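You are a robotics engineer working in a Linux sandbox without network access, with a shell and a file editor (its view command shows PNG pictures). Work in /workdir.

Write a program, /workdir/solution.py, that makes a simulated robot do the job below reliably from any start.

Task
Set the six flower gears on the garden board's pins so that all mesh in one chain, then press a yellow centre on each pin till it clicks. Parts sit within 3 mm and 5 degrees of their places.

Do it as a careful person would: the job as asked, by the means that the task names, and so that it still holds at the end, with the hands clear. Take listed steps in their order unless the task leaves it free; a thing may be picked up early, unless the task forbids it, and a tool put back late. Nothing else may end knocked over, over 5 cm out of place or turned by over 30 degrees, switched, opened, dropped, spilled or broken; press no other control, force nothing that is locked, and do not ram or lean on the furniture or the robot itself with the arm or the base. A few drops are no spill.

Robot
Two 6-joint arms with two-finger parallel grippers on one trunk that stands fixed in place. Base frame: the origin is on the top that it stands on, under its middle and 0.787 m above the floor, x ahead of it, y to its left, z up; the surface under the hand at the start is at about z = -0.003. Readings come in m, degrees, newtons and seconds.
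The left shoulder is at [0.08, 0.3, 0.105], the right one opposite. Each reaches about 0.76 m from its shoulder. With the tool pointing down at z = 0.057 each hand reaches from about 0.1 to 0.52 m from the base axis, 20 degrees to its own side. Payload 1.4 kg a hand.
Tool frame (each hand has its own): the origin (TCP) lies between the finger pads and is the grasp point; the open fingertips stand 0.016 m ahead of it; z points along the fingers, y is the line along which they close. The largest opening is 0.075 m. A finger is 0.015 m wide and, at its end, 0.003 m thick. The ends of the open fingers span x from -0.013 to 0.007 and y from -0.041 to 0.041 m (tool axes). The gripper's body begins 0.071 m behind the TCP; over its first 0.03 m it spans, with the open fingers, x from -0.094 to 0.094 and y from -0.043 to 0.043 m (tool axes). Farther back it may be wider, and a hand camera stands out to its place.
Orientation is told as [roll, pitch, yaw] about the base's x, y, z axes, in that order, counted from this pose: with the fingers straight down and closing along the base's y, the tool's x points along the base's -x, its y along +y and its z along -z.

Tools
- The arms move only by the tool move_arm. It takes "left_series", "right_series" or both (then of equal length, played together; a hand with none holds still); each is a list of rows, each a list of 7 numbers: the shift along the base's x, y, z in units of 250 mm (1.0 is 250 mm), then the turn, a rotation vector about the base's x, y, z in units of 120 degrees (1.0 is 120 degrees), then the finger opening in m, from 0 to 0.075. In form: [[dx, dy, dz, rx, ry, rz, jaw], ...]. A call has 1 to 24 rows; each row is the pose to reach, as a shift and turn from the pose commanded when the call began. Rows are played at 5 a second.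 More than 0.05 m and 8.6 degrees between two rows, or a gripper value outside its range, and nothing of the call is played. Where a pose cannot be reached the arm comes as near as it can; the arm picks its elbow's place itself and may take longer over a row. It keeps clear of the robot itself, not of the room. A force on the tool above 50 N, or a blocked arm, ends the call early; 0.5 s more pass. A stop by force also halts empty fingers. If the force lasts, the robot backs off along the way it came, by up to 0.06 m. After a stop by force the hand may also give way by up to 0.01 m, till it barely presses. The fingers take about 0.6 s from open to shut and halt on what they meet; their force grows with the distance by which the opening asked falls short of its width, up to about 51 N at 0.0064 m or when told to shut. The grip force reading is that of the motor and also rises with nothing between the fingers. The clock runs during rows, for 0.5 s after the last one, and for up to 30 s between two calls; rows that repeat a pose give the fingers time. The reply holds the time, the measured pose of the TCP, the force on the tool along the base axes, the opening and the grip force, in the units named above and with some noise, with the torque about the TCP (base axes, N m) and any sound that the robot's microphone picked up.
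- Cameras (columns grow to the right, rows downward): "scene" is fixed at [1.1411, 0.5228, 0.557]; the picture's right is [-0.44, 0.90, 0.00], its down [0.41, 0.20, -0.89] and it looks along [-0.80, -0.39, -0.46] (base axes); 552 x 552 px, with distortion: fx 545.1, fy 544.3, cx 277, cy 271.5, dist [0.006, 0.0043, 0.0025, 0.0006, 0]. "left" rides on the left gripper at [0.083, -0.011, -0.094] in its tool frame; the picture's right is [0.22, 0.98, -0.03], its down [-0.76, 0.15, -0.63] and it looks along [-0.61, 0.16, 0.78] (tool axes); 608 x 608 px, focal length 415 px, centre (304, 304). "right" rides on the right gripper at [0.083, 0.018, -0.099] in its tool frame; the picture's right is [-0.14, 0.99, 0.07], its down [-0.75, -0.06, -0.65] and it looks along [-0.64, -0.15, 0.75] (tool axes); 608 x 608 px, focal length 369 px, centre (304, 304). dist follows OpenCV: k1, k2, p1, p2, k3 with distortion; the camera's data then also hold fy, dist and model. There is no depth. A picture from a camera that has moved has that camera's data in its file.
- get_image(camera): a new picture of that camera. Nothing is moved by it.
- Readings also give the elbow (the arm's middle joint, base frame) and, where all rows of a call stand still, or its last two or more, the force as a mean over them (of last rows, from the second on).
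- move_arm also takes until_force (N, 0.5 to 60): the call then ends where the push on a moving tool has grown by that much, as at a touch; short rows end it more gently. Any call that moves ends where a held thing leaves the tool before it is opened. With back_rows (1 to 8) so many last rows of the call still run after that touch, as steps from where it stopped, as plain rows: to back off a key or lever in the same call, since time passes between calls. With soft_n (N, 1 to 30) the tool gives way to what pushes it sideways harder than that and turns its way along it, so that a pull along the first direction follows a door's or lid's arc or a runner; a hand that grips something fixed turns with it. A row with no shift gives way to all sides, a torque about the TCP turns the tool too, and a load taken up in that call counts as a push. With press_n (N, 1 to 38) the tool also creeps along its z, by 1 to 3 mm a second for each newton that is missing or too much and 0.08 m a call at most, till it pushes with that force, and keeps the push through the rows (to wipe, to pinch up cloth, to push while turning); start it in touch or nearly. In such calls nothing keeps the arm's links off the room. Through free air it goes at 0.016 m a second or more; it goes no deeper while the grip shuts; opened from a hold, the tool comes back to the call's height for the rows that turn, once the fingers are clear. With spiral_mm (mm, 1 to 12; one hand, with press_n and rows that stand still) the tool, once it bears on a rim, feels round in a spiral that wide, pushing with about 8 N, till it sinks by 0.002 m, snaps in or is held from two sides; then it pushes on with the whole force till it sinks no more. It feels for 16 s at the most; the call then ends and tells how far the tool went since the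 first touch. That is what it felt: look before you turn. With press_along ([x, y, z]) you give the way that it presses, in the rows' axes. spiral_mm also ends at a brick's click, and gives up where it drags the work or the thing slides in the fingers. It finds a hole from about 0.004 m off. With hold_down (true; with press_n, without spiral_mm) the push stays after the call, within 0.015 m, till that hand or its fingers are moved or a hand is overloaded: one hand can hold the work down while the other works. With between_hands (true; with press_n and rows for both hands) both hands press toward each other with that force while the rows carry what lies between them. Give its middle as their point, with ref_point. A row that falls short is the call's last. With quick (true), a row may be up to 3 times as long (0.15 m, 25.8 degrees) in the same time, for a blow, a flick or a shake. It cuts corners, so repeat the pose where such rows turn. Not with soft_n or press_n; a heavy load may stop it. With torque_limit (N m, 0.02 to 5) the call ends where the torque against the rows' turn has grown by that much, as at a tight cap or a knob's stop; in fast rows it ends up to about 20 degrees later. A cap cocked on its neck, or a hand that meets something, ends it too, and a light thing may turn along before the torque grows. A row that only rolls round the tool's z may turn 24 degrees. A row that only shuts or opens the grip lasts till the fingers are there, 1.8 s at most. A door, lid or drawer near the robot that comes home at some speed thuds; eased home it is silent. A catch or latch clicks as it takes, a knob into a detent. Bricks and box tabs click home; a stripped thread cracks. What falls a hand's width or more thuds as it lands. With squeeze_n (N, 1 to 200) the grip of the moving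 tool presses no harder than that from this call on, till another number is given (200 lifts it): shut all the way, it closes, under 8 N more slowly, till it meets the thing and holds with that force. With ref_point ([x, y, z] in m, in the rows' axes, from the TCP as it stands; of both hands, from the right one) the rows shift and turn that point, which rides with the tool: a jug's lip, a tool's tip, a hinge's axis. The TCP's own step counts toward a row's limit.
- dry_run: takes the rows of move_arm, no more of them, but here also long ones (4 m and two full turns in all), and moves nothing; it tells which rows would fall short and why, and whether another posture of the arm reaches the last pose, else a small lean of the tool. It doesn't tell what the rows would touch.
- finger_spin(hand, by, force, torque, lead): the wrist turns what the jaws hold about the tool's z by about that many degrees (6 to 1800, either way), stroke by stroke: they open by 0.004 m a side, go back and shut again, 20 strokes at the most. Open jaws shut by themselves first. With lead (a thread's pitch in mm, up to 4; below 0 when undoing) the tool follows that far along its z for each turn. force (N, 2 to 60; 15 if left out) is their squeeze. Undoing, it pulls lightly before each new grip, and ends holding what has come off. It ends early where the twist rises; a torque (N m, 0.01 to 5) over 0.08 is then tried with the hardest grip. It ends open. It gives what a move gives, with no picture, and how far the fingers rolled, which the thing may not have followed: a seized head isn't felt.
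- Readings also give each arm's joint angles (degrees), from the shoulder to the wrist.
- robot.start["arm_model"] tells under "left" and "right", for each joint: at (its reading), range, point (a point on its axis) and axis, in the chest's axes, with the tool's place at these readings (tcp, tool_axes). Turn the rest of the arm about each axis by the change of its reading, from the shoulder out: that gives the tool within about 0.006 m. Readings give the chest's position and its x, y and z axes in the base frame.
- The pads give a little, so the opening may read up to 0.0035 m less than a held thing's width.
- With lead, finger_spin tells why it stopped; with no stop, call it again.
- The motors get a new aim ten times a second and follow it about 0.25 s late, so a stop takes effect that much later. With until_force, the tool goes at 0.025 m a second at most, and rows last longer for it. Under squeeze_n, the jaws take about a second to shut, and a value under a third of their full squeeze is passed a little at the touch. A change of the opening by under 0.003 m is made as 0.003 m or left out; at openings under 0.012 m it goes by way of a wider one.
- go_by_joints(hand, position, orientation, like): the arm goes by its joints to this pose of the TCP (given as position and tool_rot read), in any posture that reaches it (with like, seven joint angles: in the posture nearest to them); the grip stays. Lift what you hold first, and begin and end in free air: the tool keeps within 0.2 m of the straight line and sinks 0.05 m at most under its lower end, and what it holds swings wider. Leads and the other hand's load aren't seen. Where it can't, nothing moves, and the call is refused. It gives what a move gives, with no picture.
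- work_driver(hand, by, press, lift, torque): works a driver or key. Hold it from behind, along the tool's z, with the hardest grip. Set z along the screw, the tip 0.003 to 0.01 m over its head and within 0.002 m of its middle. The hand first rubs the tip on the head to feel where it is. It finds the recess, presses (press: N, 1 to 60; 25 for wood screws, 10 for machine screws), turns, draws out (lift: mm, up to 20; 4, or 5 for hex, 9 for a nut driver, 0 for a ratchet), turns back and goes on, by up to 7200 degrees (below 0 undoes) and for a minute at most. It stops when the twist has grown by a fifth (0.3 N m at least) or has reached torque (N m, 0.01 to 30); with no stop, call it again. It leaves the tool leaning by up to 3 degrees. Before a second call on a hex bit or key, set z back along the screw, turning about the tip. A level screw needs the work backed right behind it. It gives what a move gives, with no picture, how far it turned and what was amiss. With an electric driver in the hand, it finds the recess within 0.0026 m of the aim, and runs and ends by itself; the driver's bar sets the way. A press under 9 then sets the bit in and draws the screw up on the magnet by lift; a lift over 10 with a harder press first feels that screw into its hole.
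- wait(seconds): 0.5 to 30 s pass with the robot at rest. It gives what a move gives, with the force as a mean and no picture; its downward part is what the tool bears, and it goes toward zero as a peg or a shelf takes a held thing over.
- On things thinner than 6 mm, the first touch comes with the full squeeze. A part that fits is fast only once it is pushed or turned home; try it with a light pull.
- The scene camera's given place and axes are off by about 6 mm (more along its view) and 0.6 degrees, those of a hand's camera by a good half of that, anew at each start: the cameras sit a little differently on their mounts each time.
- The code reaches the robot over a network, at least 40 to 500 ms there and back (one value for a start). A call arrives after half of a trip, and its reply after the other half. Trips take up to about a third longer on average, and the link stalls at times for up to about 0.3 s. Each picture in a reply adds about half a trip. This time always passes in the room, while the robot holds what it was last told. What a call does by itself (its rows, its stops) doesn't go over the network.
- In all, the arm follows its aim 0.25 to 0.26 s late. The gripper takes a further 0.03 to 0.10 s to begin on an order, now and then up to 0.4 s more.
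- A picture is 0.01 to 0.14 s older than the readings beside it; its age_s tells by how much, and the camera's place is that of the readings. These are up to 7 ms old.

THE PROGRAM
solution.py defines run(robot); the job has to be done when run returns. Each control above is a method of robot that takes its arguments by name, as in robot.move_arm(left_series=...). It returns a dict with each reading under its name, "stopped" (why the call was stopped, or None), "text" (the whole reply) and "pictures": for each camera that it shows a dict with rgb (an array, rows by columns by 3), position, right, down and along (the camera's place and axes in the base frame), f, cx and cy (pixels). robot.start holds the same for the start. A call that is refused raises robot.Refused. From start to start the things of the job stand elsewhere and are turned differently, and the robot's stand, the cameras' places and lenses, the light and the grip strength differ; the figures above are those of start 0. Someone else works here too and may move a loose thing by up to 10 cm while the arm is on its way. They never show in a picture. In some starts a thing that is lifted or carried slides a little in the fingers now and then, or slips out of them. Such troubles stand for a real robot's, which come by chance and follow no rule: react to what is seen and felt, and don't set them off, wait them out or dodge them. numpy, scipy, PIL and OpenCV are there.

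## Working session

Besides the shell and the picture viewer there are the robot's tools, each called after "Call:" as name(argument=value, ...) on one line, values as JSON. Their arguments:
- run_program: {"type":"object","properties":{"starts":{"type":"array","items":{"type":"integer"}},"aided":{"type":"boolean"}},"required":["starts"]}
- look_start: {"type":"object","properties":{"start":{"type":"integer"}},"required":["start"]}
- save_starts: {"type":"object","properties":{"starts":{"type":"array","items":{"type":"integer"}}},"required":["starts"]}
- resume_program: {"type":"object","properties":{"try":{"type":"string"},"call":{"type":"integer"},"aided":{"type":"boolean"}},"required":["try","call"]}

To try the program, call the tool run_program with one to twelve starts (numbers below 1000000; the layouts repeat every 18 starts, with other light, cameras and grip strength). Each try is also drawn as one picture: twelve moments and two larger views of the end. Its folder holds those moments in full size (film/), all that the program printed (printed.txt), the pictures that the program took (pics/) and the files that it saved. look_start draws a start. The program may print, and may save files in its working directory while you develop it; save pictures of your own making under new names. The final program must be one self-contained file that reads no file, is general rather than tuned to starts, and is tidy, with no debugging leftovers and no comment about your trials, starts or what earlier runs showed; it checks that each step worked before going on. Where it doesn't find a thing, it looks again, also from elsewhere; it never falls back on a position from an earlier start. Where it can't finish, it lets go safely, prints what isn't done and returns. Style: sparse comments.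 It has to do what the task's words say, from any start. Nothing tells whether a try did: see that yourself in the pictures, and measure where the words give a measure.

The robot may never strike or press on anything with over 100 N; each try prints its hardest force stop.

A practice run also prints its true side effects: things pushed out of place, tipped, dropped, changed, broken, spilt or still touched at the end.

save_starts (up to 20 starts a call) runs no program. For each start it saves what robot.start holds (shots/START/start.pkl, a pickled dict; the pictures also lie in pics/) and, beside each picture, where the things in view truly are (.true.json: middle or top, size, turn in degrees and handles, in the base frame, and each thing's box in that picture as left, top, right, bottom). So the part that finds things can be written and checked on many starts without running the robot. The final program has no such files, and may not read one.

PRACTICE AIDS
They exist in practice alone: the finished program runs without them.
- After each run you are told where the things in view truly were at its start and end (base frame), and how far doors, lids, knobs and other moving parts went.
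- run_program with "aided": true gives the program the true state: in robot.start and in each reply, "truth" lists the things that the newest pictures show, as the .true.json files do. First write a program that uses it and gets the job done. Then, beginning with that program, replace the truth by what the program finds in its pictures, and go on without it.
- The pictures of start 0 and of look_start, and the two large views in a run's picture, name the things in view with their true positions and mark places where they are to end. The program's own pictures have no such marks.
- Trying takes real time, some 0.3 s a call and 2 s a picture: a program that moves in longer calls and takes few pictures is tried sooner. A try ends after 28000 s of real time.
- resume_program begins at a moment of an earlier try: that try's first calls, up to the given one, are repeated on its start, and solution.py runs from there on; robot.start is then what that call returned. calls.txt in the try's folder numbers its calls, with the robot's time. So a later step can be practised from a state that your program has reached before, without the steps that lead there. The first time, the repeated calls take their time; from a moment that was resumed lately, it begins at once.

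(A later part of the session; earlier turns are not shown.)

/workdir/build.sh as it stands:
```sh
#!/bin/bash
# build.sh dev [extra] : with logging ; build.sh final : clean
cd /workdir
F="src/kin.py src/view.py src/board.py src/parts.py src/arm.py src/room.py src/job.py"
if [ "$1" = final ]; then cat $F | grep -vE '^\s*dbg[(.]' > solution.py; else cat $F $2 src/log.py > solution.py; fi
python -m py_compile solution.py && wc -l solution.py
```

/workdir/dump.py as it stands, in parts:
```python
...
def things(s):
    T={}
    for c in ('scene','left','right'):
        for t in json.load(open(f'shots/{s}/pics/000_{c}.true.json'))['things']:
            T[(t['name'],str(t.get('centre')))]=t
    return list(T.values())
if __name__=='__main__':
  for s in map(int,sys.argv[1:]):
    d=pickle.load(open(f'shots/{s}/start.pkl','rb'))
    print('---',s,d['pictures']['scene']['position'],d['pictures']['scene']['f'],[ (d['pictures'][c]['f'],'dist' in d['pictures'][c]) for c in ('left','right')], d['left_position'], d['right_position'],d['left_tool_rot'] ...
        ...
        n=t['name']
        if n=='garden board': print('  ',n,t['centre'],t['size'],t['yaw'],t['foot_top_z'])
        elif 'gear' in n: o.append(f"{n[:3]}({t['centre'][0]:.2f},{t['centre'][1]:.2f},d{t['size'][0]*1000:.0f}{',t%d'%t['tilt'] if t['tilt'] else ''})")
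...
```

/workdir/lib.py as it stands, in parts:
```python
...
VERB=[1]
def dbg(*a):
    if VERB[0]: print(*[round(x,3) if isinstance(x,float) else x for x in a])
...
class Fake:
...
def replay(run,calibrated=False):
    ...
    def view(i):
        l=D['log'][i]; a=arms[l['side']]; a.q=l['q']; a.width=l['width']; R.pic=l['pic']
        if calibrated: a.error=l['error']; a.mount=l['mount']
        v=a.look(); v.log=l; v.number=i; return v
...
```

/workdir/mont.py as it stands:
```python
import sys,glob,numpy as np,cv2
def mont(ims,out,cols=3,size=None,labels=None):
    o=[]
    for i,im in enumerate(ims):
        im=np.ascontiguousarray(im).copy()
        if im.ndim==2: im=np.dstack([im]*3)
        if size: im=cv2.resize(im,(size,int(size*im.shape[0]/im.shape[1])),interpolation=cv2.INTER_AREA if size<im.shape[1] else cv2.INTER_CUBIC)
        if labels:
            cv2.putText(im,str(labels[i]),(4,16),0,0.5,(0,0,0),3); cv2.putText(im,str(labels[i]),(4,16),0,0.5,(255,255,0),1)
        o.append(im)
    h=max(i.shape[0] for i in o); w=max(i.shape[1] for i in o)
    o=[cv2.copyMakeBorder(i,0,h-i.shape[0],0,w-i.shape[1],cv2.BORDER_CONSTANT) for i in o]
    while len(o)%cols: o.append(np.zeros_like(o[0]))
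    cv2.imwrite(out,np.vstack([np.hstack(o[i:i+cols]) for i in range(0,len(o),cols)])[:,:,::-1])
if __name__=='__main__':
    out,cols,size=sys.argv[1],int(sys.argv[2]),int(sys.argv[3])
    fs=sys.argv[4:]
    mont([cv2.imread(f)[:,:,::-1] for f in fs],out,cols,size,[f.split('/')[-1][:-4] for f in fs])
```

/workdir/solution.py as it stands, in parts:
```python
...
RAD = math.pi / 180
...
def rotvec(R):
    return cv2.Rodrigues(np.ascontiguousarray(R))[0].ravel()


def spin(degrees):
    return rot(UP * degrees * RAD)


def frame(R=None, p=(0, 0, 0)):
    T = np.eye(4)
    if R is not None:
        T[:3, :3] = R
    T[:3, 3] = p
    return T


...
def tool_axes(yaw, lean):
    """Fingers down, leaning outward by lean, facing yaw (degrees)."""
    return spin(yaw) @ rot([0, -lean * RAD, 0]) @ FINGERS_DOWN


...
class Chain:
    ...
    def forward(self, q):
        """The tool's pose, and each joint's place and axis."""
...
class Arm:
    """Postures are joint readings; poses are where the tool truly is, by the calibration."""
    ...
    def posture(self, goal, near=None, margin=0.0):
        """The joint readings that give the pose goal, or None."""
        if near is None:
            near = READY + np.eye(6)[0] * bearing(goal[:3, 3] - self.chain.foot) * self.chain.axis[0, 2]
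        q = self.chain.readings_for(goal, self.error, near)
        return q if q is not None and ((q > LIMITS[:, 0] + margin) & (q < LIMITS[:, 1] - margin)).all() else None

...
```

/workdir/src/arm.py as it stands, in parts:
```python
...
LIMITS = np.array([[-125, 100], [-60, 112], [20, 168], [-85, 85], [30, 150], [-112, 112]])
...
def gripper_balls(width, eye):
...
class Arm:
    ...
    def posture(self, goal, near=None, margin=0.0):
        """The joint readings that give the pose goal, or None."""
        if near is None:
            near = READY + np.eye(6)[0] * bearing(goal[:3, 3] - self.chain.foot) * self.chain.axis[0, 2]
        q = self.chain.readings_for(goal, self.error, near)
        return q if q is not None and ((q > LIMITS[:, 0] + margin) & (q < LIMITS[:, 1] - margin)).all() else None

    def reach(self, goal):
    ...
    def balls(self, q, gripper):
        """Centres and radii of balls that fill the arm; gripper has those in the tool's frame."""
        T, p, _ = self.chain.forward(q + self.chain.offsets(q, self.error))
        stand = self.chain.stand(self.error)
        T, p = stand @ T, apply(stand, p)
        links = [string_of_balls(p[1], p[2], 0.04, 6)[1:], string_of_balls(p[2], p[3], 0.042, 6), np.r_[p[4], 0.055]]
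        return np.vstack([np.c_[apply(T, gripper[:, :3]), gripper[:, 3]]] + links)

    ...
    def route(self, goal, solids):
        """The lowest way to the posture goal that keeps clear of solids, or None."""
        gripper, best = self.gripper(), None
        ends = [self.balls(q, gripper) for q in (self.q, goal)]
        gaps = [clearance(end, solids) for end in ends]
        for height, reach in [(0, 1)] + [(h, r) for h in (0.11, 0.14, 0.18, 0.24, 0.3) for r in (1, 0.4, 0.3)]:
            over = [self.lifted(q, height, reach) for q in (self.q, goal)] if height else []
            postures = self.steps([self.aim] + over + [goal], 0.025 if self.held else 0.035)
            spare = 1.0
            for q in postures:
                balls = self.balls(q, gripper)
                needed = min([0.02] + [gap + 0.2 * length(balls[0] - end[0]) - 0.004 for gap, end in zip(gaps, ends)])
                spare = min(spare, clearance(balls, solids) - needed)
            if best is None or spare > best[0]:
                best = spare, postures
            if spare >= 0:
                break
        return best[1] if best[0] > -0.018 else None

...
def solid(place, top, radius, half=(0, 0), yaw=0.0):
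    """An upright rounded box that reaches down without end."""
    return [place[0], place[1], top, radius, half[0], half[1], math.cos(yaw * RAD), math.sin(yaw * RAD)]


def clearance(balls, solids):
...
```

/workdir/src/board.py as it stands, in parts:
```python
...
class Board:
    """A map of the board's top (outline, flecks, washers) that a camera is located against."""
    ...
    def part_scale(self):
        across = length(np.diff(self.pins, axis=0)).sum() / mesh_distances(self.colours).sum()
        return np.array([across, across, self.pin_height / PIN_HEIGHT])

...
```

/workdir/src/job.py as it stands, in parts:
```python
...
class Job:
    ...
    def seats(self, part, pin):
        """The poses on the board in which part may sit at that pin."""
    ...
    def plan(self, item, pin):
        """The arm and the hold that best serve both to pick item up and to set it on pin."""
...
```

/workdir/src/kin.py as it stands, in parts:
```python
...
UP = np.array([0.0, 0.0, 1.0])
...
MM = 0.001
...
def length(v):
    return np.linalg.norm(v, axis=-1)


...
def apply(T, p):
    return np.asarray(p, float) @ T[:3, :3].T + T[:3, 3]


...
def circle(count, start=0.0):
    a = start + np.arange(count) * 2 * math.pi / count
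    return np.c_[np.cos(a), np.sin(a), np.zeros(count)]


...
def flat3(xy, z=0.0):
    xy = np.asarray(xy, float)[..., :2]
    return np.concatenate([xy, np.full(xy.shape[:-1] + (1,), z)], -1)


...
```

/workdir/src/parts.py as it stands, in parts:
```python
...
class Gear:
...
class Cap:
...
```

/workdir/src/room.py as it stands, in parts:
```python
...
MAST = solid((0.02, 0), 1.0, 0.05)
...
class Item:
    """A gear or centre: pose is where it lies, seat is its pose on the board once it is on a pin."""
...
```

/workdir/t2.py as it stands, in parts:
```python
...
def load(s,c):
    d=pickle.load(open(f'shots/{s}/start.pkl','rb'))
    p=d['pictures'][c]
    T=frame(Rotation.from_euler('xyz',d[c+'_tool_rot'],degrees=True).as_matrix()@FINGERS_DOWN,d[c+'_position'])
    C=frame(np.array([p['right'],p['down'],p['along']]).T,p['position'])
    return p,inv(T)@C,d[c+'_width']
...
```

```bash
cd /workdir && grep -E '^[0-9]' runs/013_start0/dbg.txt | cut -c1-260; echo; grep -E '^[0-9]' runs/013_start4/dbg.txt | cut -c1-260; python - <<'E'
from lib import *
for r in('013_start0','013_start4'):
    D=pickle.load(open(f'runs/{r}/log.pkl','rb'))
    for m in D['moves'][-2:]: print(m['tag'],m['aim'],m['q'],m['rows'])
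    print(m['reply']['text'][-700:])
E
```

```text
73 113 calibrate 21 0.611
73 113 calibrate 21 0.605
73 113 pins ('purple', 'pink', 'white', 'orange', 'blue', 'red') 0.075 46 0.933 [0.932, 0.932, 0.972]
73 113 found [[(0.69)], [(0.62), (0.28)], [(0.86), (0.21), (0.2), (0.2)], [(0.65)], [(0.69)], [(0.77)], [(1.0), (1.0), (1.0), (1.0), (0.86), (0.82), (0.32), (0.29)]]
73 113 clutter [[0.47, -0.83, 0.23, 0.02, 0.02], [0.67, -0.74, 0.09, 0.05, 0.02], [0.82, -0.45, 0.07, 0.02, 0.03], [0.78, -0.31, 0.14, 0.09, 0.07], [0.76, -0.04, 0.21, 0.12, 0.08], [0.79, 0.35, 0.14, 0.1, 0.06], [0.05, 0.49, 0.07, 0.04, 0.01], [0.27, 0.57, 0.1
73 113 plan purple gear ('right', 30, 0, 11, 35)
75 150 Traceback (most recent call last):
75 150 cpu 31.948 pictures 32

71 120 calibrate 17 0.581
71 120 calibrate 17 0.589
71 120 pins ('purple', 'pink', 'white', 'orange', 'blue', 'red') 0.135 27 1.057 [1.056, 1.056, 0.975]
71 120 found [[(0.74)], [(0.69), (0.45), (0.24)], [(0.85), (0.27)], [(0.66), (0.21)], [(0.72)], [(0.7)], [(1.0), (1.0), (1.0), (1.0), (0.94), (0.89), (0.26)]]
71 120 clutter [[0.38, -0.79, 0.22, 0.06, 0.08], [0.41, -0.65, 0.16, 0.01, 0.05], [0.79, -0.64, 0.16, 0.01, 0.01], [0.27, -0.63, 0.1, 0.0, 0.0], [0.83, -0.6, 0.16, 0.02, 0.01], [0.83, -0.43, 0.11, 0.09, 0.02], [0.72, -0.3, 0.2, 0.02, 0.04], [0.83, -0.28, 0.11,
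71 120 plan purple gear ('left', 0, 0, 12, 8)
73 150 see 30 ((0.91), [0.8, -0.3, 5.5], (4.9), 0.1)
75 153 see 31 ((0.89), [0.6, -1.8, 1.3], (6.2), 0.2)
76 155 down [-0.0, 1.4, 2.1]
77 155 see 32 ((0.88), [-0.5, -0.1, -0.9], (5.3), 0.2)
78 157 width 21.9 23.231
79 157 grip 33 ((0.89), [-0.0, 1.5, -0.1], (0.19), 0.1)
81 159 grip 34 ((0.88), [-0.0, -0.0, -0.0], (0.19), 0.0)
83 163 grip 35 ((0.71), [-0.1, 0.0, 0.1], (0.21), 0.2)
83 163 board 13 13 [0.05, 0.04, 0.1] [-0.4, 0.7, 0.4] 0.1
83 163 OFF [2.5, 2.3, 39.2] 0.4 0.6 [1.1, -0.1, 0.5]
85 166 grip 36 ((0.72), [0.0, -0.0, -0.0], (0.19), 0.1)
85 166 board 13 13 [0.05, 0.04, 0.09] [0.8, -0.2, 0.7] 0.0
85 166 OFF [-0.1, -1.3, 29.4] -0.0 0.7 [2.5, -0.7, 0.2]
87 169 grip 37 ((0.72), [0.0, -0.0, 0.0], (0.17), 0.1)
87 169 board 14 14 [0.05, 0.04, 0.09] [0.4, -0.5, 0.4] 0.2
87 169 OFF [-0.3, -0.6, 35.0] 0.1 0.3 [0.8, -1.6, 0.2]
89 171 grip 38 ((0.72), [-0.1, 0.0, 0.1], (0.19), 0.1)
89 171 board 13 13 [0.05, 0.04, 0.09] [0.2, -0.5, 0.6] 0.1
89 171 OFF [0.3, 0.0, 20.4] -0.0 0.0 [0.9, -1.6, -0.6]
91 174 grip 39 ((0.7), [0.2, -0.1, -0.3], (0.13), 0.1)
91 174 board 10 10 [0.04, 0.05, 0.1] [-0.2, 0.1, -0.2] 0.1
91 174 OFF [1.2, 0.1, -0.2] -0.1 0.8 [0.8, 0.4, 1.1]
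94 178 board 16 16 [0.05, 0.04, 0.09] [-0.1, 0.1, 1.0] 0.2
94 178 SEATED 40 0.7 [1.2, 0.1, -1.4] 0.0 0.1
94 178 plan pink gear ('right', 0, -15, 12, 8)
97 185 see 41 ((0.88), [-2.2, -0.3, 3.5], (4.0), 0.3)
99 188 see 42 ((0.79), [0.4, -0.5, 0.4], (4.3), 0.3)
100 190 down [1.5, 0.2, 0.7]
101 190 see 43 ((0.78), [0.1, 0.0, 0.2], (4.5), 0.3)
102 191 width 21.9 23.231
103 191 grip 44 ((0.8), [0.2, -0.2, -0.2], (-0.14), 0.3)
105 194 grip 45 ((0.73), [0.1, 0.0, -0.1], (-0.12), 0.2)
108 201 grip 46 ((0.82), [-0.1, -0.1, 0.0], (-0.18), 0.5)
108 201 board 8 8 [0.06, 0.1, 0.24] [0.7, 1.2, -0.2] 0.3
108 201 OFF [-0.0, -1.4, 45.8] 0.2 0.6 [1.1, 0.8, -0.6]
110 204 grip 47 ((0.8), [0.0, -0.0, 0.0], (-0.2), 0.1)
110 204 board 8 8 [0.05, 0.09, 0.22] [-0.4, -1.1, -0.0] 0.3
110 204 OFF [-1.4, 1.4, 33.9] -0.0 0.5 [0.5, -0.4, 0.6]
112 207 grip 48 ((0.81), [0.0, 0.0, -0.0], (-0.19), 0.1)
112 207 board 8 8 [0.05, 0.09, 0.21] [0.4, -1.0, 0.1] 0.2
112 207 OFF [0.1, -0.5, 31.7] 0.1 0.2 [-0.1, 1.5, 0.5]
114 209 grip 49 ((0.82), [0.0, 0.1, -0.1], (-0.13), 0.2)
114 209 board 8 8 [0.05, 0.09, 0.19] [-0.3, -0.3, 0.4] 0.2
114 209 OFF [0.2, -0.2, 14.9] 0.2 0.3 [0.2, 1.6, -0.5]
116 211 grip 50 ((0.83), [0.0, -0.0, 0.0], (-0.14), 0.2)
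116 211 board 9 9 [0.04, 0.08, 0.15] [0.5, 0.7, -0.6] 0.2
116 211 OFF [0.9, -0.2, -0.9] 0.2 0.2 [1.3, 2.4, 4.6]
119 215 board 10 10 [0.05, 0.09, 0.22] [-0.0, -0.7, -0.1] 0.3
119 215 SEATED 51 0.86 [1.0, -0.3, -1.5] 0.1 0.5
119 215 plan white gear ('right', 0, 15, 7, 17)
121 219 see 52 ((0.93), [1.3, 1.8, 9.1], (3.8), 0.2)
122 220 Traceback (most recent call last):
122 220 cpu 29.761 pictures 53
go/park/travel [-25.  -8.  80.  80.  90.   0.] [-24.77  -7.47  79.95  80.12  90.13  -0.33] 24
pick/go/travel [  2.37 -34.69 137.    51.47  91.03  -0.75] [  2.37 -34.69 137.    51.47  91.03  -0.75] 10
nt angles: [-24.9, -7.4, 0.0, 79.9, 80.1, 90.1, -0.4]
left_elbow: [0.0473, 0.2941, 0.367]
right_position: [0.2487, -0.2957, 0.0936]
right_tool_rot: [-1.4, -26.2, 3.2]
right_contact_force: [1.2, -0.7, 0.7]
right_wrist_torque: [0.01, 0.0, 0.02]
right_width: 0.0371
right_gripper_force: 0.2
right_joint angles: [2.3, -34.7, 0.0, 137.0, 51.4, 91.0, -0.8]
right_elbow: [-0.0701, -0.305, 0.3221]
right hand out of reach, approached as far as the arm can: row 9 (row 9: the arm would meet the robot's body; short by 0.036 m and 4.0 degrees)
right joints allow a turn about the tool's z of: [130.0, 0.0]
chest position: [0.0001, 0.0001, 0.1051]
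chest axes: [[1.0, 0.0, 0.0], [0.0, 1.0, 0.0], [0.0, 0.0, 1.0]]
pick/go/travel [ 31.58 -18.71 132.98  59.89  88.77  -7.49] [ 31.57 -18.44 132.61  60.44  88.86  -7.7 ] 11
work/pick/settle [ 31.46 -18.7  133.3   59.89  88.95  -7.7 ] [ 31.46 -18.7  133.3   59.89  88.95  -7.7 ] 9
oint angles: [-25.1, -7.3, 0.0, 79.4, 79.9, 89.8, -0.4]
left_elbow: [0.048, 0.294, 0.367]
right_position: [0.2004, -0.2174, 0.0642]
right_tool_rot: [0.3, -5.6, 39.2]
right_contact_force: [1.0, 1.7, 0.4]
right_wrist_torque: [0.0, 0.04, -0.02]
right_width: 0.039
right_gripper_force: 0.1
right_joint angles: [31.5, -18.7, 0.0, 133.2, 60.0, 88.9, -7.8]
right_elbow: [0.005, -0.3339, 0.3551]
right hand out of reach, approached as far as the arm can: row 1 (row 1: the arm would meet the robot's body; short by 0.006 m and 1.0 degrees)
right joints allow a turn about the tool's z of: [140.0, -120.0]
chest position: [0.0001, 0.0001, 0.105]
chest axes: [[1.0, 0.0, 0.0], [0.0, 1.0, 0.0], [0.0, 0.0, 1.0]]
```

```bash
cd /workdir && cat > src/probe5.py <<'E'
def run(robot):
    import pickle
    rng=np.random.default_rng(int(robot.start['left_position'][2]*1e4)); out=[]
    for side in('left','right'):
        a=Arm(robot,side); origin=a.chain.forward(a.aim)[0]; n=0
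        while n<350:
            yaw=rng.uniform(-100,100); r=rng.uniform(0.08,0.3); z=rng.uniform(0.01,0.25)
            T=frame(tool_axes(yaw+rng.uniform(-100,100)*rng.uniform(),rng.uniform(-10,40)),a.chain.foot+spin(yaw)@[r,0,z])
            q=a.posture(T)
            if q is None: continue
            T=a.chain.forward(q)[0]; n+=1
            row=np.r_[(T-origin)[:3,3]/0.25,rotvec(T[:3,:3]@origin[:3,:3].T)/RAD/120,0.04].tolist()
            rep=robot.dry_run(**{side+'_series':[row]})
            out.append((side,q,{k:v for k,v in rep.items() if k not in('pictures','truth')}))
    pickle.dump(dict(start=robot.start,out=out),open('dry.pkl','wb'))
    print(out[0][2])
E
cat src/{kin,view,board,parts,arm,probe5}.py > solution.py
```

```text
(no output)
```

Call:
run_program(starts=[4], aided=true)

```text
start 4: the program ran to its end; ended at 168 s after 700 calls; force stops 0; side effects: none; picture: runs/014_start4/film.png
truly, at the start (base frame, m): garden board middle [0.296, -0.028, 0.021], turned 79.0 degrees; red flower gear middle [0.21, -0.362, 0.014], turned -153.0 degrees; blue flower gear middle [0.3, 0.234, 0.007], turned -119.0 degrees; orange flower gear middle [0.353, 0.348, 0.007], turned 150.0 degrees; white flower gear middle [0.208, -0.228, 0.007], turned 89.0 degrees; pink flower gear middle [0.305, -0.332, 0.007], turned -149.0 degrees; purple flower gear middle [0.462, 0.315, 0.007], turned -99.0 degrees; flower centre middle [0.229, -0.473, 0.0], turned -124.0 degrees; flower centre middle [0.297, -0.271, 0.005], turned -64.0 degrees; flower centre middle [0.351, -0.289, 0.005], turned 101.0 degrees; flower centre middle [0.403, 0.264, 0.005], turned 36.0 degrees; flower centre middle [0.36, 0.191, 0.005], turned 150.0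 degrees; flower centre middle [0.448, 0.185, 0.005], turned 138.0 degrees; activity tray middle [0.4, 0.28, -0.002], turned 76.0 degrees; activity tray middle [0.255, -0.329, -0.002], turned 77.0 degrees; model tower middle [0.643, 0.426, 0.077], turned -131.0 degrees
truly, at the end (base frame, m): garden board middle [0.296, -0.028, 0.021], turned 79.0 degrees; red flower gear middle [0.21, -0.362, 0.014], turned -153.0 degrees; blue flower gear middle [0.3, 0.234, 0.007], turned -119.0 degrees; orange flower gear middle [0.353, 0.348, 0.007], turned 150.0 degrees; white flower gear middle [0.208, -0.228, 0.007], turned 89.0 degrees; pink flower gear middle [0.305, -0.332, 0.007], turned -149.0 degrees; purple flower gear middle [0.462, 0.315, 0.007], turned -99.0 degrees; flower centre middle [0.229, -0.473, 0.0], turned -124.0 degrees; flower centre middle [0.297, -0.271, 0.005], turned -64.0 degrees; flower centre middle [0.351, -0.289, 0.005], turned 101.0 degrees; flower centre middle [0.403, 0.264, 0.005], turned 36.0 degrees; flower centre middle [0.36, 0.191, 0.005], turned 150.0 degrees; flower centre middle [0.448, 0.185, 0.005], turned 138.0 degrees; activity tray middle [0.4, 0.28, -0.002], turned 76.0 degrees; activity tray middle [0.255, -0.329, -0.002], turned 77.0 degrees; model tower middle [0.643, 0.426, 0.077], turned -131.0 degrees
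{'stopped': None, 'text': 'every row is in reach', 'every row is in reach': ''}
```

```bash
cd /workdir && cat > t24.py <<'E'
from lib import *
import re,collections
D=pickle.load(open('runs/014_start4/dry.pkl','rb')); R=Fake(D['start']); arms={s:Arm(R,s) for s in('left','right')}
C=collections.Counter(re.sub(r'-?[\d.]+','#',o[2]['text'])[:110] for o in D['out']); print(C)
rows=[]
def seg(p,a,b):
    t=np.clip((p-a)@(b-a)/((b-a)@(b-a)),0,1); return length(p-a-t*(b-a))
for side,q,rep in D['out']:
    a=arms[side]; T,p,_=a.chain.forward(q); cam=apply(T,a.mount[:3,3]); bad='body' in rep['text']
    B=a.balls(q,gripper_balls(0.04,a.mount))
    rows.append((bad,seg(cam,p[1],p[2]),seg(cam,a.chain.foot,a.chain.foot+UP*0.105),length(flat3(T[:3,3])-a.chain.foot),clearance(B,[MAST]),cam[2],*q))
rows=np.array(rows); b=rows[:,0]>0
m=np.minimum(rows[:,1],rows[:,2])
for lo in np.arange(0.03,0.12,0.01): k=(m>lo)&(m<=lo+0.01); print(round(lo,2),k.sum(),b[k].sum())
k=b&(m>0.075); print(k.sum()); np.set_printoptions(precision=3); print(rows[k][:30,1:])
E
python t24.py
```

```text
Counter({'every row is in reach': 579, "right hand would fall short: row # (row #: the arm would meet the robot's body; short by # m and # degrees; no": 61, "left hand would fall short: row # (row #: the arm would meet the robot's body; short by # m and # degrees; no ": 53, "left hand would fall short: row # (row #: the arm would meet the robot's body; short by # m and # degrees; ano": 4, "right hand would fall short: row # (row #: the arm would meet the robot's body; short by # m and # degrees; an": 3})
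0.03 12 12
0.04 23 21
0.05 20 6
0.06 33 15
0.07 38 7
0.08 49 9
0.09 43 5
0.1 36 3
0.11 48 1
38
[[   0.151    0.17     0.157    0.18     0.174 -112.993  -12.382  132.752   65.494   83.676   43.614]
 [   0.132    0.19     0.24    -0.088    0.239   95.692   -7.753  103.691   72.368   89.495   -2.638]
 [   0.084    0.085    0.15     0.056    0.06   -86.293  -41.817  156.164   47.348   62.065  -55.963]
 [   0.098    0.115    0.236   -0.045    0.081   98.119  -16.888  143.275   29.105   88.972   -2.348]
 [   0.081    0.084    0.215    0.074    0.056  -91.128  -37.32   157.164   22.291   87.484   -3.34 ]
 [   0.091    0.096    0.161    0.147    0.065   33.663  -46.908  157.051   42.496  112.34    37.243]
 [   0.077    0.077    0.102    0.125    0.083   34.435  -48.865  156.345   60.259   72.226  -56.128]
 [   0.146    0.256    0.299   -0.064    0.231   93.122   20.697   82.208   82.63    90.072   -0.664]
 [   0.138    0.169    0.257   -0.084    0.195   96.24   -10.9    113.919   58.338   89.61    -1.218]
 [   0.147    0.168    0.247   -0.09     0.154   98.655   -6.665  121.559   54.614   82.537  -37.55 ]
 [   0.082    0.098    0.085    0.115    0.165   53.865  -42.396  142.286   75.441   85.774  -46.401]
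 [   0.086    0.1      0.122    0.113    0.096  -43.849  -42.256  145.915   74.58    51.616  -88.198]
 [   0.109    0.136    0.218   -0.06     0.149   87.602   -0.501  122.674   56.815   89.962  -12.092]
 [   0.166    0.217    0.3     -0.055    0.175   91.246   12.186  100.851   62.81    89.165  -14.733]
 [   0.142    0.209    0.263   -0.076    0.223   94.784    5.083   98.956   73.172   89.966   -0.947]
 [   0.08     0.089    0.111    0.181    0.126  -17.985  -47.688  142.984   74.848   61.143  -71.464]
 [   0.092    0.111    0.092    0.153    0.171  -36.63   -26.577  141.474   71.022   86.323   29.081]
 [   0.179    0.21     0.286   -0.079    0.183   93.336   -3.122  108.493   59.392   80.265  -33.618]
 [   0.173    0.197    0.292   -0.076    0.129   99.601    4.607  115.12    47.861   90.021    0.123]
 [   0.094    0.105    0.107    0.086    0.123   74.238  -47.969  145.424   69.762  109.225   56.933]
 [   0.138    0.167    0.247   -0.09     0.181   99.635   -7.193  114.605   60.549   86.859  -15.563]
 [   0.196    0.225    0.263   -0.082    0.151   97.037    7.055  114.515   60.046   93.27   -52.6  ]
 [   0.204    0.241    0.261   -0.089    0.204   94.901   -1.573  106.374   71.108   84.488  -59.906]
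 [   0.077    0.093    0.117    0.137    0.153  -79.184  -20.998  138.638   65.728   88.494   20.253]
 [   0.101    0.12     0.228    0.149    0.093  -99.071  -18.823  140.406   36.358   81.31   -21.297]
 [   0.195    0.209    0.254   -0.062    0.061   99.423   -9.928  139.733   31.306  112.919   50.141]
 [   0.081    0.098    0.191    0.082    0.088  -77.446  -34.467  147.41    42.675   68.872  -39.587]
 [   0.078    0.083    0.198    0.209    0.059    1.218  -40.829  156.259   30.306   72.801  -24.151]
 [   0.081    0.092    0.099    0.139    0.085   21.745  -45.997  149.712   77.505   55.545  -93.206]
 [   0.083    0.082    0.093    0.143    0.071  -31.32   -55.889  158.736   61.115  106.418   45.824]]
```

```bash
cd /workdir && cat >> t24.py <<'E'
print('----')
from scipy.optimize import minimize
data=[]
for side,q,rep in D['out']:
    if not -70<q[0]<70: continue
    a=arms[side]; T,p,_=a.chain.forward(q); data.append((T,p,a.chain.foot,'body' in rep['text'],q,a.told_mount[:3,3]))
Ts=np.array([d[0] for d in data]);P=np.array([d[1] for d in data]);F=np.array([d[2] for d in data]);bad=np.array([d[3] for d in data]);M=np.array([d[5] for d in data])
def segs(p,a,b):
    t=np.clip(((p-a)*(b-a)).sum(1)/((b-a)**2).sum(1),0,1)[:,None]; return length(p-a-t*(b-a))
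def gap(x):
    c=np.einsum('nij,nj->ni',Ts[:,:3,:3],M+[x[0],0,x[1]])+Ts[:,:3,3]
    return np.minimum(segs(c,P[:,1],P[:,2])-x[2],segs(c,F,F+UP*x[4])-x[3])
best=None
for k in range(12):
    r=minimize(lambda x:np.log1p(np.exp(gap(x)*np.where(bad,1,-1)/0.003)).sum(),np.array([0,0,.07,.08,.08])+np.random.randn(5)*0.015,method='Nelder-Mead')
    if best is None or r.fun<best.fun: best=r
x=best.x; g=gap(x); print(x,best.fun,M[0],M[-1],np.sort(g[bad])[-10:],np.sort(g[~bad])[:10])
for i in np.argsort(-g*bad)[:5]: print(data[i][4],g[i],length(flat3(Ts[i,:3,3])-F[i]))
for q in ([2.37,-34.69,137.,51.47,91.03,-0.75],[31.46,-18.7,133.3,59.89,88.95,-7.7]):
    a=arms['right']; T,p,_=a.chain.forward(np.array(q)); Ts=T[None];P=p[None];F=a.chain.foot[None];M=a.told_mount[None,:3,3]; print(gap(x))
E
python t24.py | sed -n '/----/,$p'
```

```text
----
[-0.031 -0.023  0.086  0.103  0.101] 79.65827653905734 [ 0.083 -0.016 -0.096] [ 0.079  0.012 -0.096] [0.001 0.002 0.006 0.008 0.009 0.01  0.011 0.011 0.033 0.05 ] [-0.02  -0.011 -0.008 -0.008 -0.007 -0.005 -0.003 -0.002 -0.001  0.001]
[ 65.212 -17.341 137.819  65.921  83.111  43.966] 0.04983798646390275 0.13488439255344226
[ 63.198 -33.155 130.337  83.203  91.2   -48.913] 0.03284560165030874 0.10248517953667641
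[  4.937 -38.919 135.54   77.436  84.898 -43.96 ] 0.011375080985597266 0.09929251154091456
[ 66.258  -5.701 137.475  54.317  91.999 -16.34 ] 0.01085672355490623 0.15014110300127717
[-36.63  -26.577 141.474  71.022  86.323  29.081] 0.010219909229543897 0.09225369773230203
[0.017]
[0.016]
```

```bash
cd /workdir && cat > t25.py <<'E'
from lib import *
D=pickle.load(open('runs/014_start4/dry.pkl','rb')); R=Fake(D['start']); arms={s:Arm(R,s) for s in('left','right')}
ims=[np.full((500,500,3),255,'uint8') for _ in range(4)]
for side,q,rep in D['out']+[('right',np.array(q),dict(text='REAL')) for q in ([2.37,-34.69,137.,51.47,91.03,-0.75],[31.46,-18.7,133.3,59.89,88.95,-7.7])]:
    a=arms[side]; T,p,_=a.chain.forward(q); c=apply(T,a.told_mount[:3,3]); col=(0,0,255) if 'REAL' in rep['text'] else (255,0,0) if 'body' in rep['text'] else (0,160,0)
    f=lambda u,v:(int(u*1000),int(v*1000))
    cv2.circle(ims[0],f(abs(c[1]),0.35-c[0]),3,col,-1)
    if abs(q[0])<55: 
        cv2.circle(ims[1],f(length(flat3(c)-a.chain.foot)*1.5,0.45-c[2]),3,col,-1)
        cv2.circle(ims[3],f((q[2]-80)*0.005,0.5-q[3]*0.005),3,col,-1)
    cv2.circle(ims[2],f(abs(T[1,3]),0.35-T[0,3]),3,col,-1)
mont(ims,'v/a.png',2,None,['cam xy','cam r z','tcp xy','q3 q4'])
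E
python t25.py
```

```text
(no output)
```

View /workdir/v/a.png

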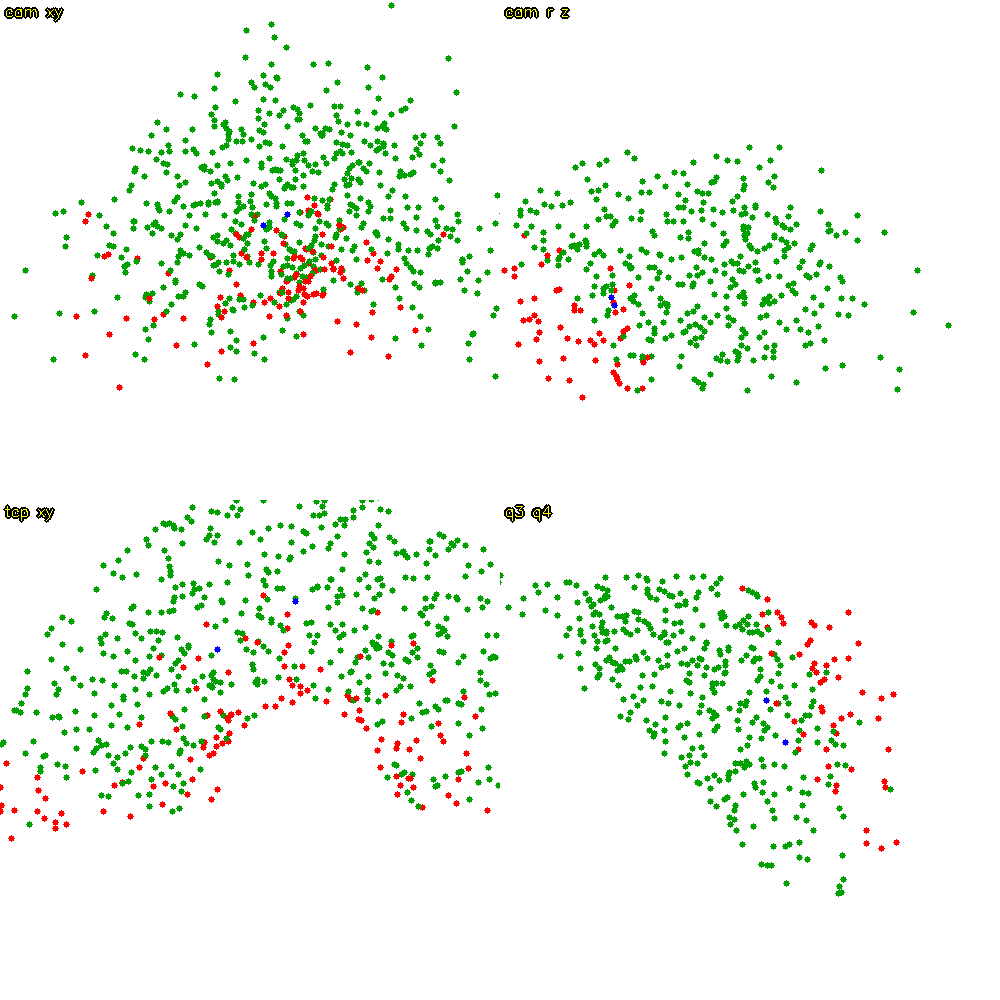

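```bash
cd /workdir && python - <<'E'
s=open('src/arm.py').read()
s=s.replace('''        return q if q is not None and ((q > LIMITS[:, 0] + margin) & (q < LIMITS[:, 1] - margin)).all() else None
''','''        within = q is not None and ((q > LIMITS[:, 0] + margin) & (q < LIMITS[:, 1] - margin)).all()
        return q if within and self.room_at_foot(q) > 3 * MM * margin else None

    def room_at_foot(self, q):
        ends = apply(self.chain.forward(q)[0], [self.mount[:3, 3], np.zeros(3)])
        return clearance(np.c_[ends, [0.1, 0.1]], [solid(self.chain.foot, 0.115, 0)])
''')
s=s.replace("spare = min(spare, clearance(balls, solids) - needed)","spare = min(spare, clearance(balls, solids) - needed, 3 * (self.room_at_foot(q) + 0.008))")
open('src/arm.py','w').write(s)
E
cat > t26.py <<'E'
from lib import *
from dump import things
PINS=flat3(np.array([[103,-34],[67,17],[28,-10],[-7,25],[-48,-12],[-98,30]])*MM)
def world(s):
    start=pickle.load(open(f'shots/{s}/start.pkl','rb')); job=Job(Fake(start)); room=job.room; T=things(s)
    t=[t for t in T if t['name']=='garden board'][0]; S=t['size'][0]/0.3; room.table=t['foot_top_z'][0]
    b=room.board=Board(frame(spin(t['yaw']),[*t['centre'][:2],room.table+0.025]),S); b.pins=PINS*S; b.colours=('purple','pink','white','orange','blue','red')
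    room.gears=[Gear(c,b.part_scale()) for c in b.colours]; room.cap=Cap(b.part_scale())
    for t in T:
        if 'size' not in t: continue
        n=t['name']; P=frame(spin(t.get('yaw',0)),[*t['centre'][:2],t['foot_top_z'][0]])
        if 'flower gear' in n: room.items.append(Item(room.gears[b.colours.index(n.split()[0])],P))
        elif n=='flower centre': room.items.append(Item(room.cap,P))
        elif t['size'][2]>0.06 and n!='garden board': room.clutter.append(solid(t['centre'],t['foot_top_z'][1]+0.02,0.01,np.array(t['size'][:2])/2,t['yaw']))
    return job
if __name__=='__main__':
  VERB[0]=0
  for s in range(18):
    job=world(s); room=job.room; o=[]; t0=time.time()
    for pin,g in enumerate(room.gears):
        it=[i for i in room.items if i.part is g]
        if not it: it=[Item(g,None)]; room.items+=it; o.append('?')
        else:
            try: job.plan(it[0],pin); o.append('%s%d/%d/%d'%(dbg.plan[0][0],dbg.plan[1],dbg.plan[2],dbg.plan[4]))
            except Trouble: o.append('FAIL')
        it[0].seat=job.seats(g,pin)[0]; job.gears[pin]=it[0]
    o.append('|')
    for it in [i for i in room.items if i.part is room.cap]:
        r=''
        for pin in (0,2,5):
            try: job.plan(it,pin); r+=str(dbg.plan[1]//5)
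            except Trouble: r+='X'
        o.append(r)
    print(s,' '.join(o),'%.0fs'%(time.time()-t0),flush=True)
E
python t26.py
```

```text
0 r30/-30/39 l20/0/30 l15/0/34 r25/0/44 r15/0/24 l5/60/24 | 531 533 530 555 633 544 25s
1 r40/0/46 l20/-15/30 l20/0/38 r30/0/48 r20/0/33 l0/-45/16 | 630 630 630 764 666 633 32s
2 r5/30/14 l0/0/15 l0/0/8 r25/0/32 l0/-15/13 l0/60/17 | 000 000 000 000 122 000 5s
3 l30/0/43 l20/0/32 l0/0/16 l40/0/54 l0/15/17 l0/-15/13 | 100 100 100 222 100 333 12s
4 l0/0/9 r5/0/12 r0/-60/22 l0/0/16 l10/0/16 r0/60/14 | 200 200 200 002 002 002 3s
5 l5/0/15 l5/0/24 l0/-15/12 l0/0/13 l0/-15/20 l0/0/8 | 000 000 000 000 000 000 3s
6 r0/0/6 l15/0/21 l25/0/47 r10/0/23 r20/0/29 l45/15/55 | 137 135 135 015 015 015 18s
7 r25/0/30 l10/30/20 l0/0/23 r15/0/36 r10/-15/20 l0/45/14 | 310 310 310 531 331 531 13s
8 r30/0/36 l5/-15/18 l20/0/39 r30/0/47 r45/15/57 l30/15/44 | 005 115 005 666 445 445 25s
9 l25/0/36 l20/15/34 l10/15/27 r30/15/46 l0/15/17 l0/0/9 | 420 420 420 422 444 421 20s
10 l5/0/14 l0/-15/10 l0/0/21 l35/0/49 l15/-15/36 l20/0/31 | 004 004 004 334 114 004 17s
11 r0/0/7 l15/30/25 l10/0/37 r15/0/25 r25/0/37 l30/0/39 | 126 126 126 027 027 027 18s
12 r0/0/4 l0/0/17 l0/0/7 r15/15/23 l20/15/33 l0/0/10 | 000 000 000 016 011 000 7s
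13 r0/0/5 l0/0/6 l0/0/19 r5/15/20 r15/-15/25 l15/60/31 | 003 003 003 014 014 013 8s
14 l10/0/21 l20/-15/37 l10/15/27 l35/-15/51 l15/15/30 l25/-15/41 | 888 444 114 004 004 004 14s
15 l20/0/30 l15/0/34 l20/0/35 l25/0/37 l10/-15/26 l35/0/48 | 421 433 422 420 422 420 12s
16 r30/0/37 r35/-15/52 l0/0/22 r25/-15/40 l0/45/19 l0/-60/15 | 410 410 410 433 644 644 20s
17 r30/-15/38 l5/0/10 l0/0/20 r15/0/30 r5/0/14 l0/-15/12 | 300 310 310 430 330 330 12s
```

```bash
cd /workdir && ./build.sh dev
```

```text
1578 solution.py
```

Call:
run_program(starts=[0,4], aided=true)

```text
start 0: the program ran to its end; ended at 172 s after 92 calls; force stops 0; side effects: garden gear purple is still touched; picture: runs/015_start0/film.png
truly, at the start (base frame, m): garden board middle [0.441, 0.056, 0.025], turned -7.0 degrees; red flower gear middle [0.512, 0.434, 0.018], turned -70.0 degrees; blue flower gear middle [0.408, -0.177, 0.016], turned 124.0 degrees; orange flower gear middle [0.366, -0.317, 0.012], turned -30.0 degrees; white flower gear middle [0.534, 0.325, 0.012], turned 171.0 degrees; pink flower gear middle [0.426, 0.392, 0.012], turned -128.0 degrees; purple flower gear middle [0.26, -0.286, 0.012], turned 81.0 degrees; flower centre middle [0.474, 0.529, 0.005], turned -89.0 degrees; flower centre middle [0.552, 0.186, 0.005], turned 139.0 degrees; flower centre middle [0.489, 0.334, 0.01], turned 9.0 degrees; flower centre middle [0.328, -0.185, 0.01], turned -51.0 degrees; flower centre middle [0.283, -0.151, 0.01], turned 174.0 degrees; flower centre middle [0.255, -0.207, 0.01], turned -47.0 degrees; activity tray middle [0.32, -0.252, 0.002], turned -104.0 degrees; activity tray middle [0.486, 0.375, 0.002], turned -86.0 degrees; sequins tin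 middle [0.262, 0.574, 0.054], turned -4.0 degrees
truly, at the end (base frame, m): garden board middle [0.441, 0.056, 0.025], turned -7.0 degrees; red flower gear middle [0.512, 0.434, 0.018], turned -70.0 degrees; blue flower gear middle [0.408, -0.177, 0.016], turned 124.0 degrees; orange flower gear middle [0.366, -0.317, 0.012], turned -30.0 degrees; white flower gear middle [0.534, 0.325, 0.012], turned 171.0 degrees; pink flower gear middle [0.426, 0.392, 0.012], turned -128.0 degrees; purple flower gear middle [0.53, 0.013, 0.067], turned 145.0 degrees; flower centre middle [0.474, 0.529, 0.005], turned -89.0 degrees; flower centre middle [0.552, 0.186, 0.005], turned 139.0 degrees; flower centre middle [0.489, 0.334, 0.01], turned 9.0 degrees; flower centre middle [0.328, -0.185, 0.01], turned -51.0 degrees; flower centre middle [0.283, -0.151, 0.01], turned 174.0 degrees; flower centre middle [0.255, -0.207, 0.01], turned -47.0 degrees; rinsing beaker middle [0.709, 0.033, 0.045], turned 65.0 degrees; sequins tin middle [0.262, 0.574, 0.054], turned -4.0 degrees; activity tray middle [0.486, 0.375, 0.002], turned -86.0 degrees
~~~~~~~~~^^^^^^^^^^^^^^^^^^^^^^^^^^^^^
  File "solution.py", line 1046, in settle
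    q, over = self.reach(goal), self.reach(raised(goal, 10 * MM))
                                ~~~~~~~~~~^^^^^^^^^^^^^^^^^^^^^^^
  File "solution.py", line 948, in reach
    raise Trouble(f"the {self.side} hand can't reach {goal[:3, 3].round(3)}")
<run_path>.Trouble: the right hand can't reach [0.534 0.009 0.094]

start 4: the program ran to its end; ended at 301 s after 175 calls; force stops 0; side effects: garden gear blue is still touched; picture: runs/015_start4/film.png
truly, at the start (base frame, m): garden board middle [0.296, -0.028, 0.021], turned 79.0 degrees; red flower gear middle [0.21, -0.362, 0.014], turned -153.0 degrees; blue flower gear middle [0.3, 0.234, 0.007], turned -119.0 degrees; orange flower gear middle [0.353, 0.348, 0.007], turned 150.0 degrees; white flower gear middle [0.208, -0.228, 0.007], turned 89.0 degrees; pink flower gear middle [0.305, -0.332, 0.007], turned -149.0 degrees; purple flower gear middle [0.462, 0.315, 0.007], turned -99.0 degrees; flower centre middle [0.229, -0.473, 0.0], turned -124.0 degrees; flower centre middle [0.297, -0.271, 0.005], turned -64.0 degrees; flower centre middle [0.351, -0.289, 0.005], turned 101.0 degrees; flower centre middle [0.403, 0.264, 0.005], turned 36.0 degrees; flower centre middle [0.36, 0.191, 0.005], turned 150.0 degrees; flower centre middle [0.448, 0.185, 0.005], turned 138.0 degrees; activity tray middle [0.4, 0.28, -0.002], turned 76.0 degrees; activity tray middle [0.255, -0.329, -0.002], turned 77.0 degrees; model tower middle [0.643, 0.426, 0.077], turned -131.0 degrees
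truly, at the end (base frame, m): garden board middle [0.296, -0.028, 0.021], turned 79.0 degrees; red flower gear middle [0.21, -0.362, 0.014], turned -153.0 degrees; blue flower gear middle [0.301, -0.076, 0.074], turned -152.0 degrees; orange flower gear middle [0.268, -0.031, 0.027], turned 34.0 degrees; white flower gear middle [0.312, -0.001, 0.027], turned -168.0 degrees; pink flower gear middle [0.291, 0.044, 0.027], turned -73.0 degrees; purple flower gear middle [0.351, 0.073, 0.027], turned -144.0 degrees; flower centre middle [0.229, -0.473, 0.0], turned -124.0 degrees; flower centre middle [0.297, -0.271, 0.005], turned -64.0 degrees; flower centre middle [0.351, -0.289, 0.005], turned 101.0 degrees; flower centre middle [0.403, 0.264, 0.005], turned 36.0 degrees; flower centre middle [0.36, 0.191, 0.005], turned 150.0 degrees; flower centre middle [0.448, 0.185, 0.005], turned 138.0 degrees; activity tray middle [0.255, -0.329, -0.002], turned 77.0 degrees; seeds tin middle [0.573, 0.054, 0.049], turned -154.0 degrees; activity tray middle [0.399, 0.28, -0.002], turned 76.0 degrees
~~^^^^^^^^^^^^^^^^^^^^^^^^^^^^^^^^^
  File "solution.py", line 1491, in put
    goal, off = observe()
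                ~~~~~~~^^
  File "solution.py", line 1485, in observe
    place = self.see_board(arm, view) @ seat
            ~~~~~~~~~~~~~~^^^^^^^^^^^
  File "solution.py", line 1440, in see_board
    raise Trouble("the board isn't where it was")
<run_path>.Trouble: the board isn't where it was
```

```bash
cd /workdir && grep -E '^[0-9]+ [0-9]+ (plan|see|down|OFF|SEATED)' runs/015_start0/dbg.txt | cut -c1-200; echo; grep -E '^[0-9]+ [0-9]+ (plan|down|board|OFF|SEATED)' runs/015_start4/dbg.txt | sed -n '/white/,$p' | cut -c1-200; python - <<'E'
s=open('lib.py').read()
s=s.replace("R.pic=l['pic']\n","R.pic=dict(l['pic'])\n        if R.pic['rgb'].ndim<3: R.pic['rgb']=cv2.imdecode(R.pic['rgb'],-1)\n")
open('lib.py','w').write(s)
E
cat > show.py <<'E'
from lib import *
# show.py run i j k ... [run i j] : montage of logged pictures
ims=[];names=[]
for a in sys.argv[1:]:
    if '_' in a: D=pickle.load(open(f'runs/{a}/log.pkl','rb'))
    else: ims.append(cv2.imdecode(D['log'][int(a)]['pic']['rgb'],-1)); names.append(a)
mont(ims,'v/a.png',min(len(ims),3 if len(ims)!=4 else 2),None,names)
E
cat mont.py; python show.py 015_start4 -1 -7 015_start0 -1
```

```text
73 112 plan purple gear ('right', 30, -30, 15, 40)
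76 151 see 32 ((0.84), [0.0, -1.5, 2.3], (4.7), 0.1)
78 153 see 33 ((0.74), [-0.0, -0.6, 0.3], (5.0), 0.1)
79 155 down [-0.2, -0.3, 2.1]
80 155 see 34 ((0.71), [-0.3, -0.1, 0.2], (5.2), 0.2)
86 164 OFF [-5.5, -3.5, 43.9] -0.8 0.2 [1.0, -0.5, 0.2]
88 166 OFF [1.0, 1.6, 30.8] 0.6 0.2 [1.5, 0.4, 0.1]
90 169 OFF [-1.1, 0.6, 30.7] 0.6 0.3 [0.4, 0.0, -0.4]
92 171 OFF [-0.4, 1.1, 35.0] -0.0 0.3 [-0.5, -0.1, -1.3]

119 216 plan white gear ('right', 0, -30, 8, 17)
124 225 down [0.2, -0.2, 1.1]
131 234 board 8 8 [0.06, 0.07, 0.09] [-0.1, 0.7, -0.8] 0.1
131 234 OFF [-2.2, -0.2, 47.9] -0.9 0.9 [-0.3, 0.4, -0.5]
133 237 board 8 8 [0.05, 0.07, 0.08] [-0.6, -0.8, -1.1] 0.1
133 237 OFF [0.3, 0.3, 36.7] 0.3 0.4 [-1.1, -0.4, -0.3]
135 239 board 8 8 [0.05, 0.06, 0.07] [-0.4, 0.2, -0.9] 0.1
135 239 OFF [0.8, -0.3, 19.0] 0.1 0.5 [0.4, 0.2, 0.7]
137 242 board 8 8 [0.04, 0.06, 0.06] [0.6, 0.3, -0.9] 0.1
137 242 OFF [1.1, -0.5, -1.4] -0.0 0.9 [0.3, 1.0, 0.2]
140 246 board 10 10 [0.05, 0.06, 0.07] [0.3, 0.4, 0.4] 0.2
140 246 SEATED 61 0.86 [1.0, -0.5, -2.1] -0.0 0.7
140 246 plan orange gear ('left', 0, 0, 14, 15)
146 259 down [0.6, -0.7, 1.9]
154 270 board 9 9 [0.09, 0.06, 0.17] [0.1, -1.5, -0.0] 0.1
154 270 OFF [-0.3, -0.6, 49.8] 0.1 0.7 [0.6, -0.5, 1.3]
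156 273 board 8 8 [0.09, 0.06, 0.17] [0.6, -0.6, 0.3] 0.1
156 273 OFF [0.5, 0.0, 37.7] -0.3 0.4 [0.2, -0.8, 1.1]
158 275 board 5 5 [0.1, 0.1, 0.18] [0.5, -0.2, 0.6] 0.2
158 275 OFF [0.5, -0.1, 16.8] -0.2 0.1 [0.2, 1.4, -0.6]
160 278 board 8 8 [0.09, 0.07, 0.14] [-0.5, -0.4, -0.0] 0.1
160 278 OFF [1.0, 0.4, -0.8] -0.1 0.5 [-0.1, -0.5, 3.9]
163 282 board 10 10 [0.1, 0.08, 0.17] [0.0, -0.2, 0.7] 0.2
163 282 SEATED 71 0.84 [1.0, 0.4, -1.3] -0.0 0.3
163 282 plan blue gear ('left', 5, 0, 21, 12)
168 291 down [-0.2, -0.4, 0.7]
175 301 board 4 4 [0.15, 0.19, 0.21] [-3.0, 0.6, 0.4] 0.1
import sys,glob,numpy as np,cv2
def mont(ims,out,cols=3,size=None,labels=None):
    o=[]
    for i,im in enumerate(ims):
        im=np.ascontiguousarray(im).copy()
        if im.ndim==2: im=np.dstack([im]*3)
        if size: im=cv2.resize(im,(size,int(size*im.shape[0]/im.shape[1])),interpolation=cv2.INTER_AREA if size<im.shape[1] else cv2.INTER_CUBIC)
        if labels:
            cv2.putText(im,str(labels[i]),(4,16),0,0.5,(0,0,0),3); cv2.putText(im,str(labels[i]),(4,16),0,0.5,(255,255,0),1)
        o.append(im)
    h=max(i.shape[0] for i in o); w=max(i.shape[1] for i in o)
    o=[cv2.copyMakeBorder(i,0,h-i.shape[0],0,w-i.shape[1],cv2.BORDER_CONSTANT) for i in o]
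    while len(o)%cols: o.append(np.zeros_like(o[0]))
    cv2.imwrite(out,np.vstack([np.hstack(o[i:i+cols]) for i in range(0,len(o),cols)])[:,:,::-1])
if __name__=='__main__':
    out,cols,size=sys.argv[1],int(sys.argv[2]),int(sys.argv[3])
    fs=sys.argv[4:]
    mont([cv2.imread(f)[:,:,::-1] for f in fs],out,cols,size,[f.split('/')[-1][:-4] for f in fs])
```

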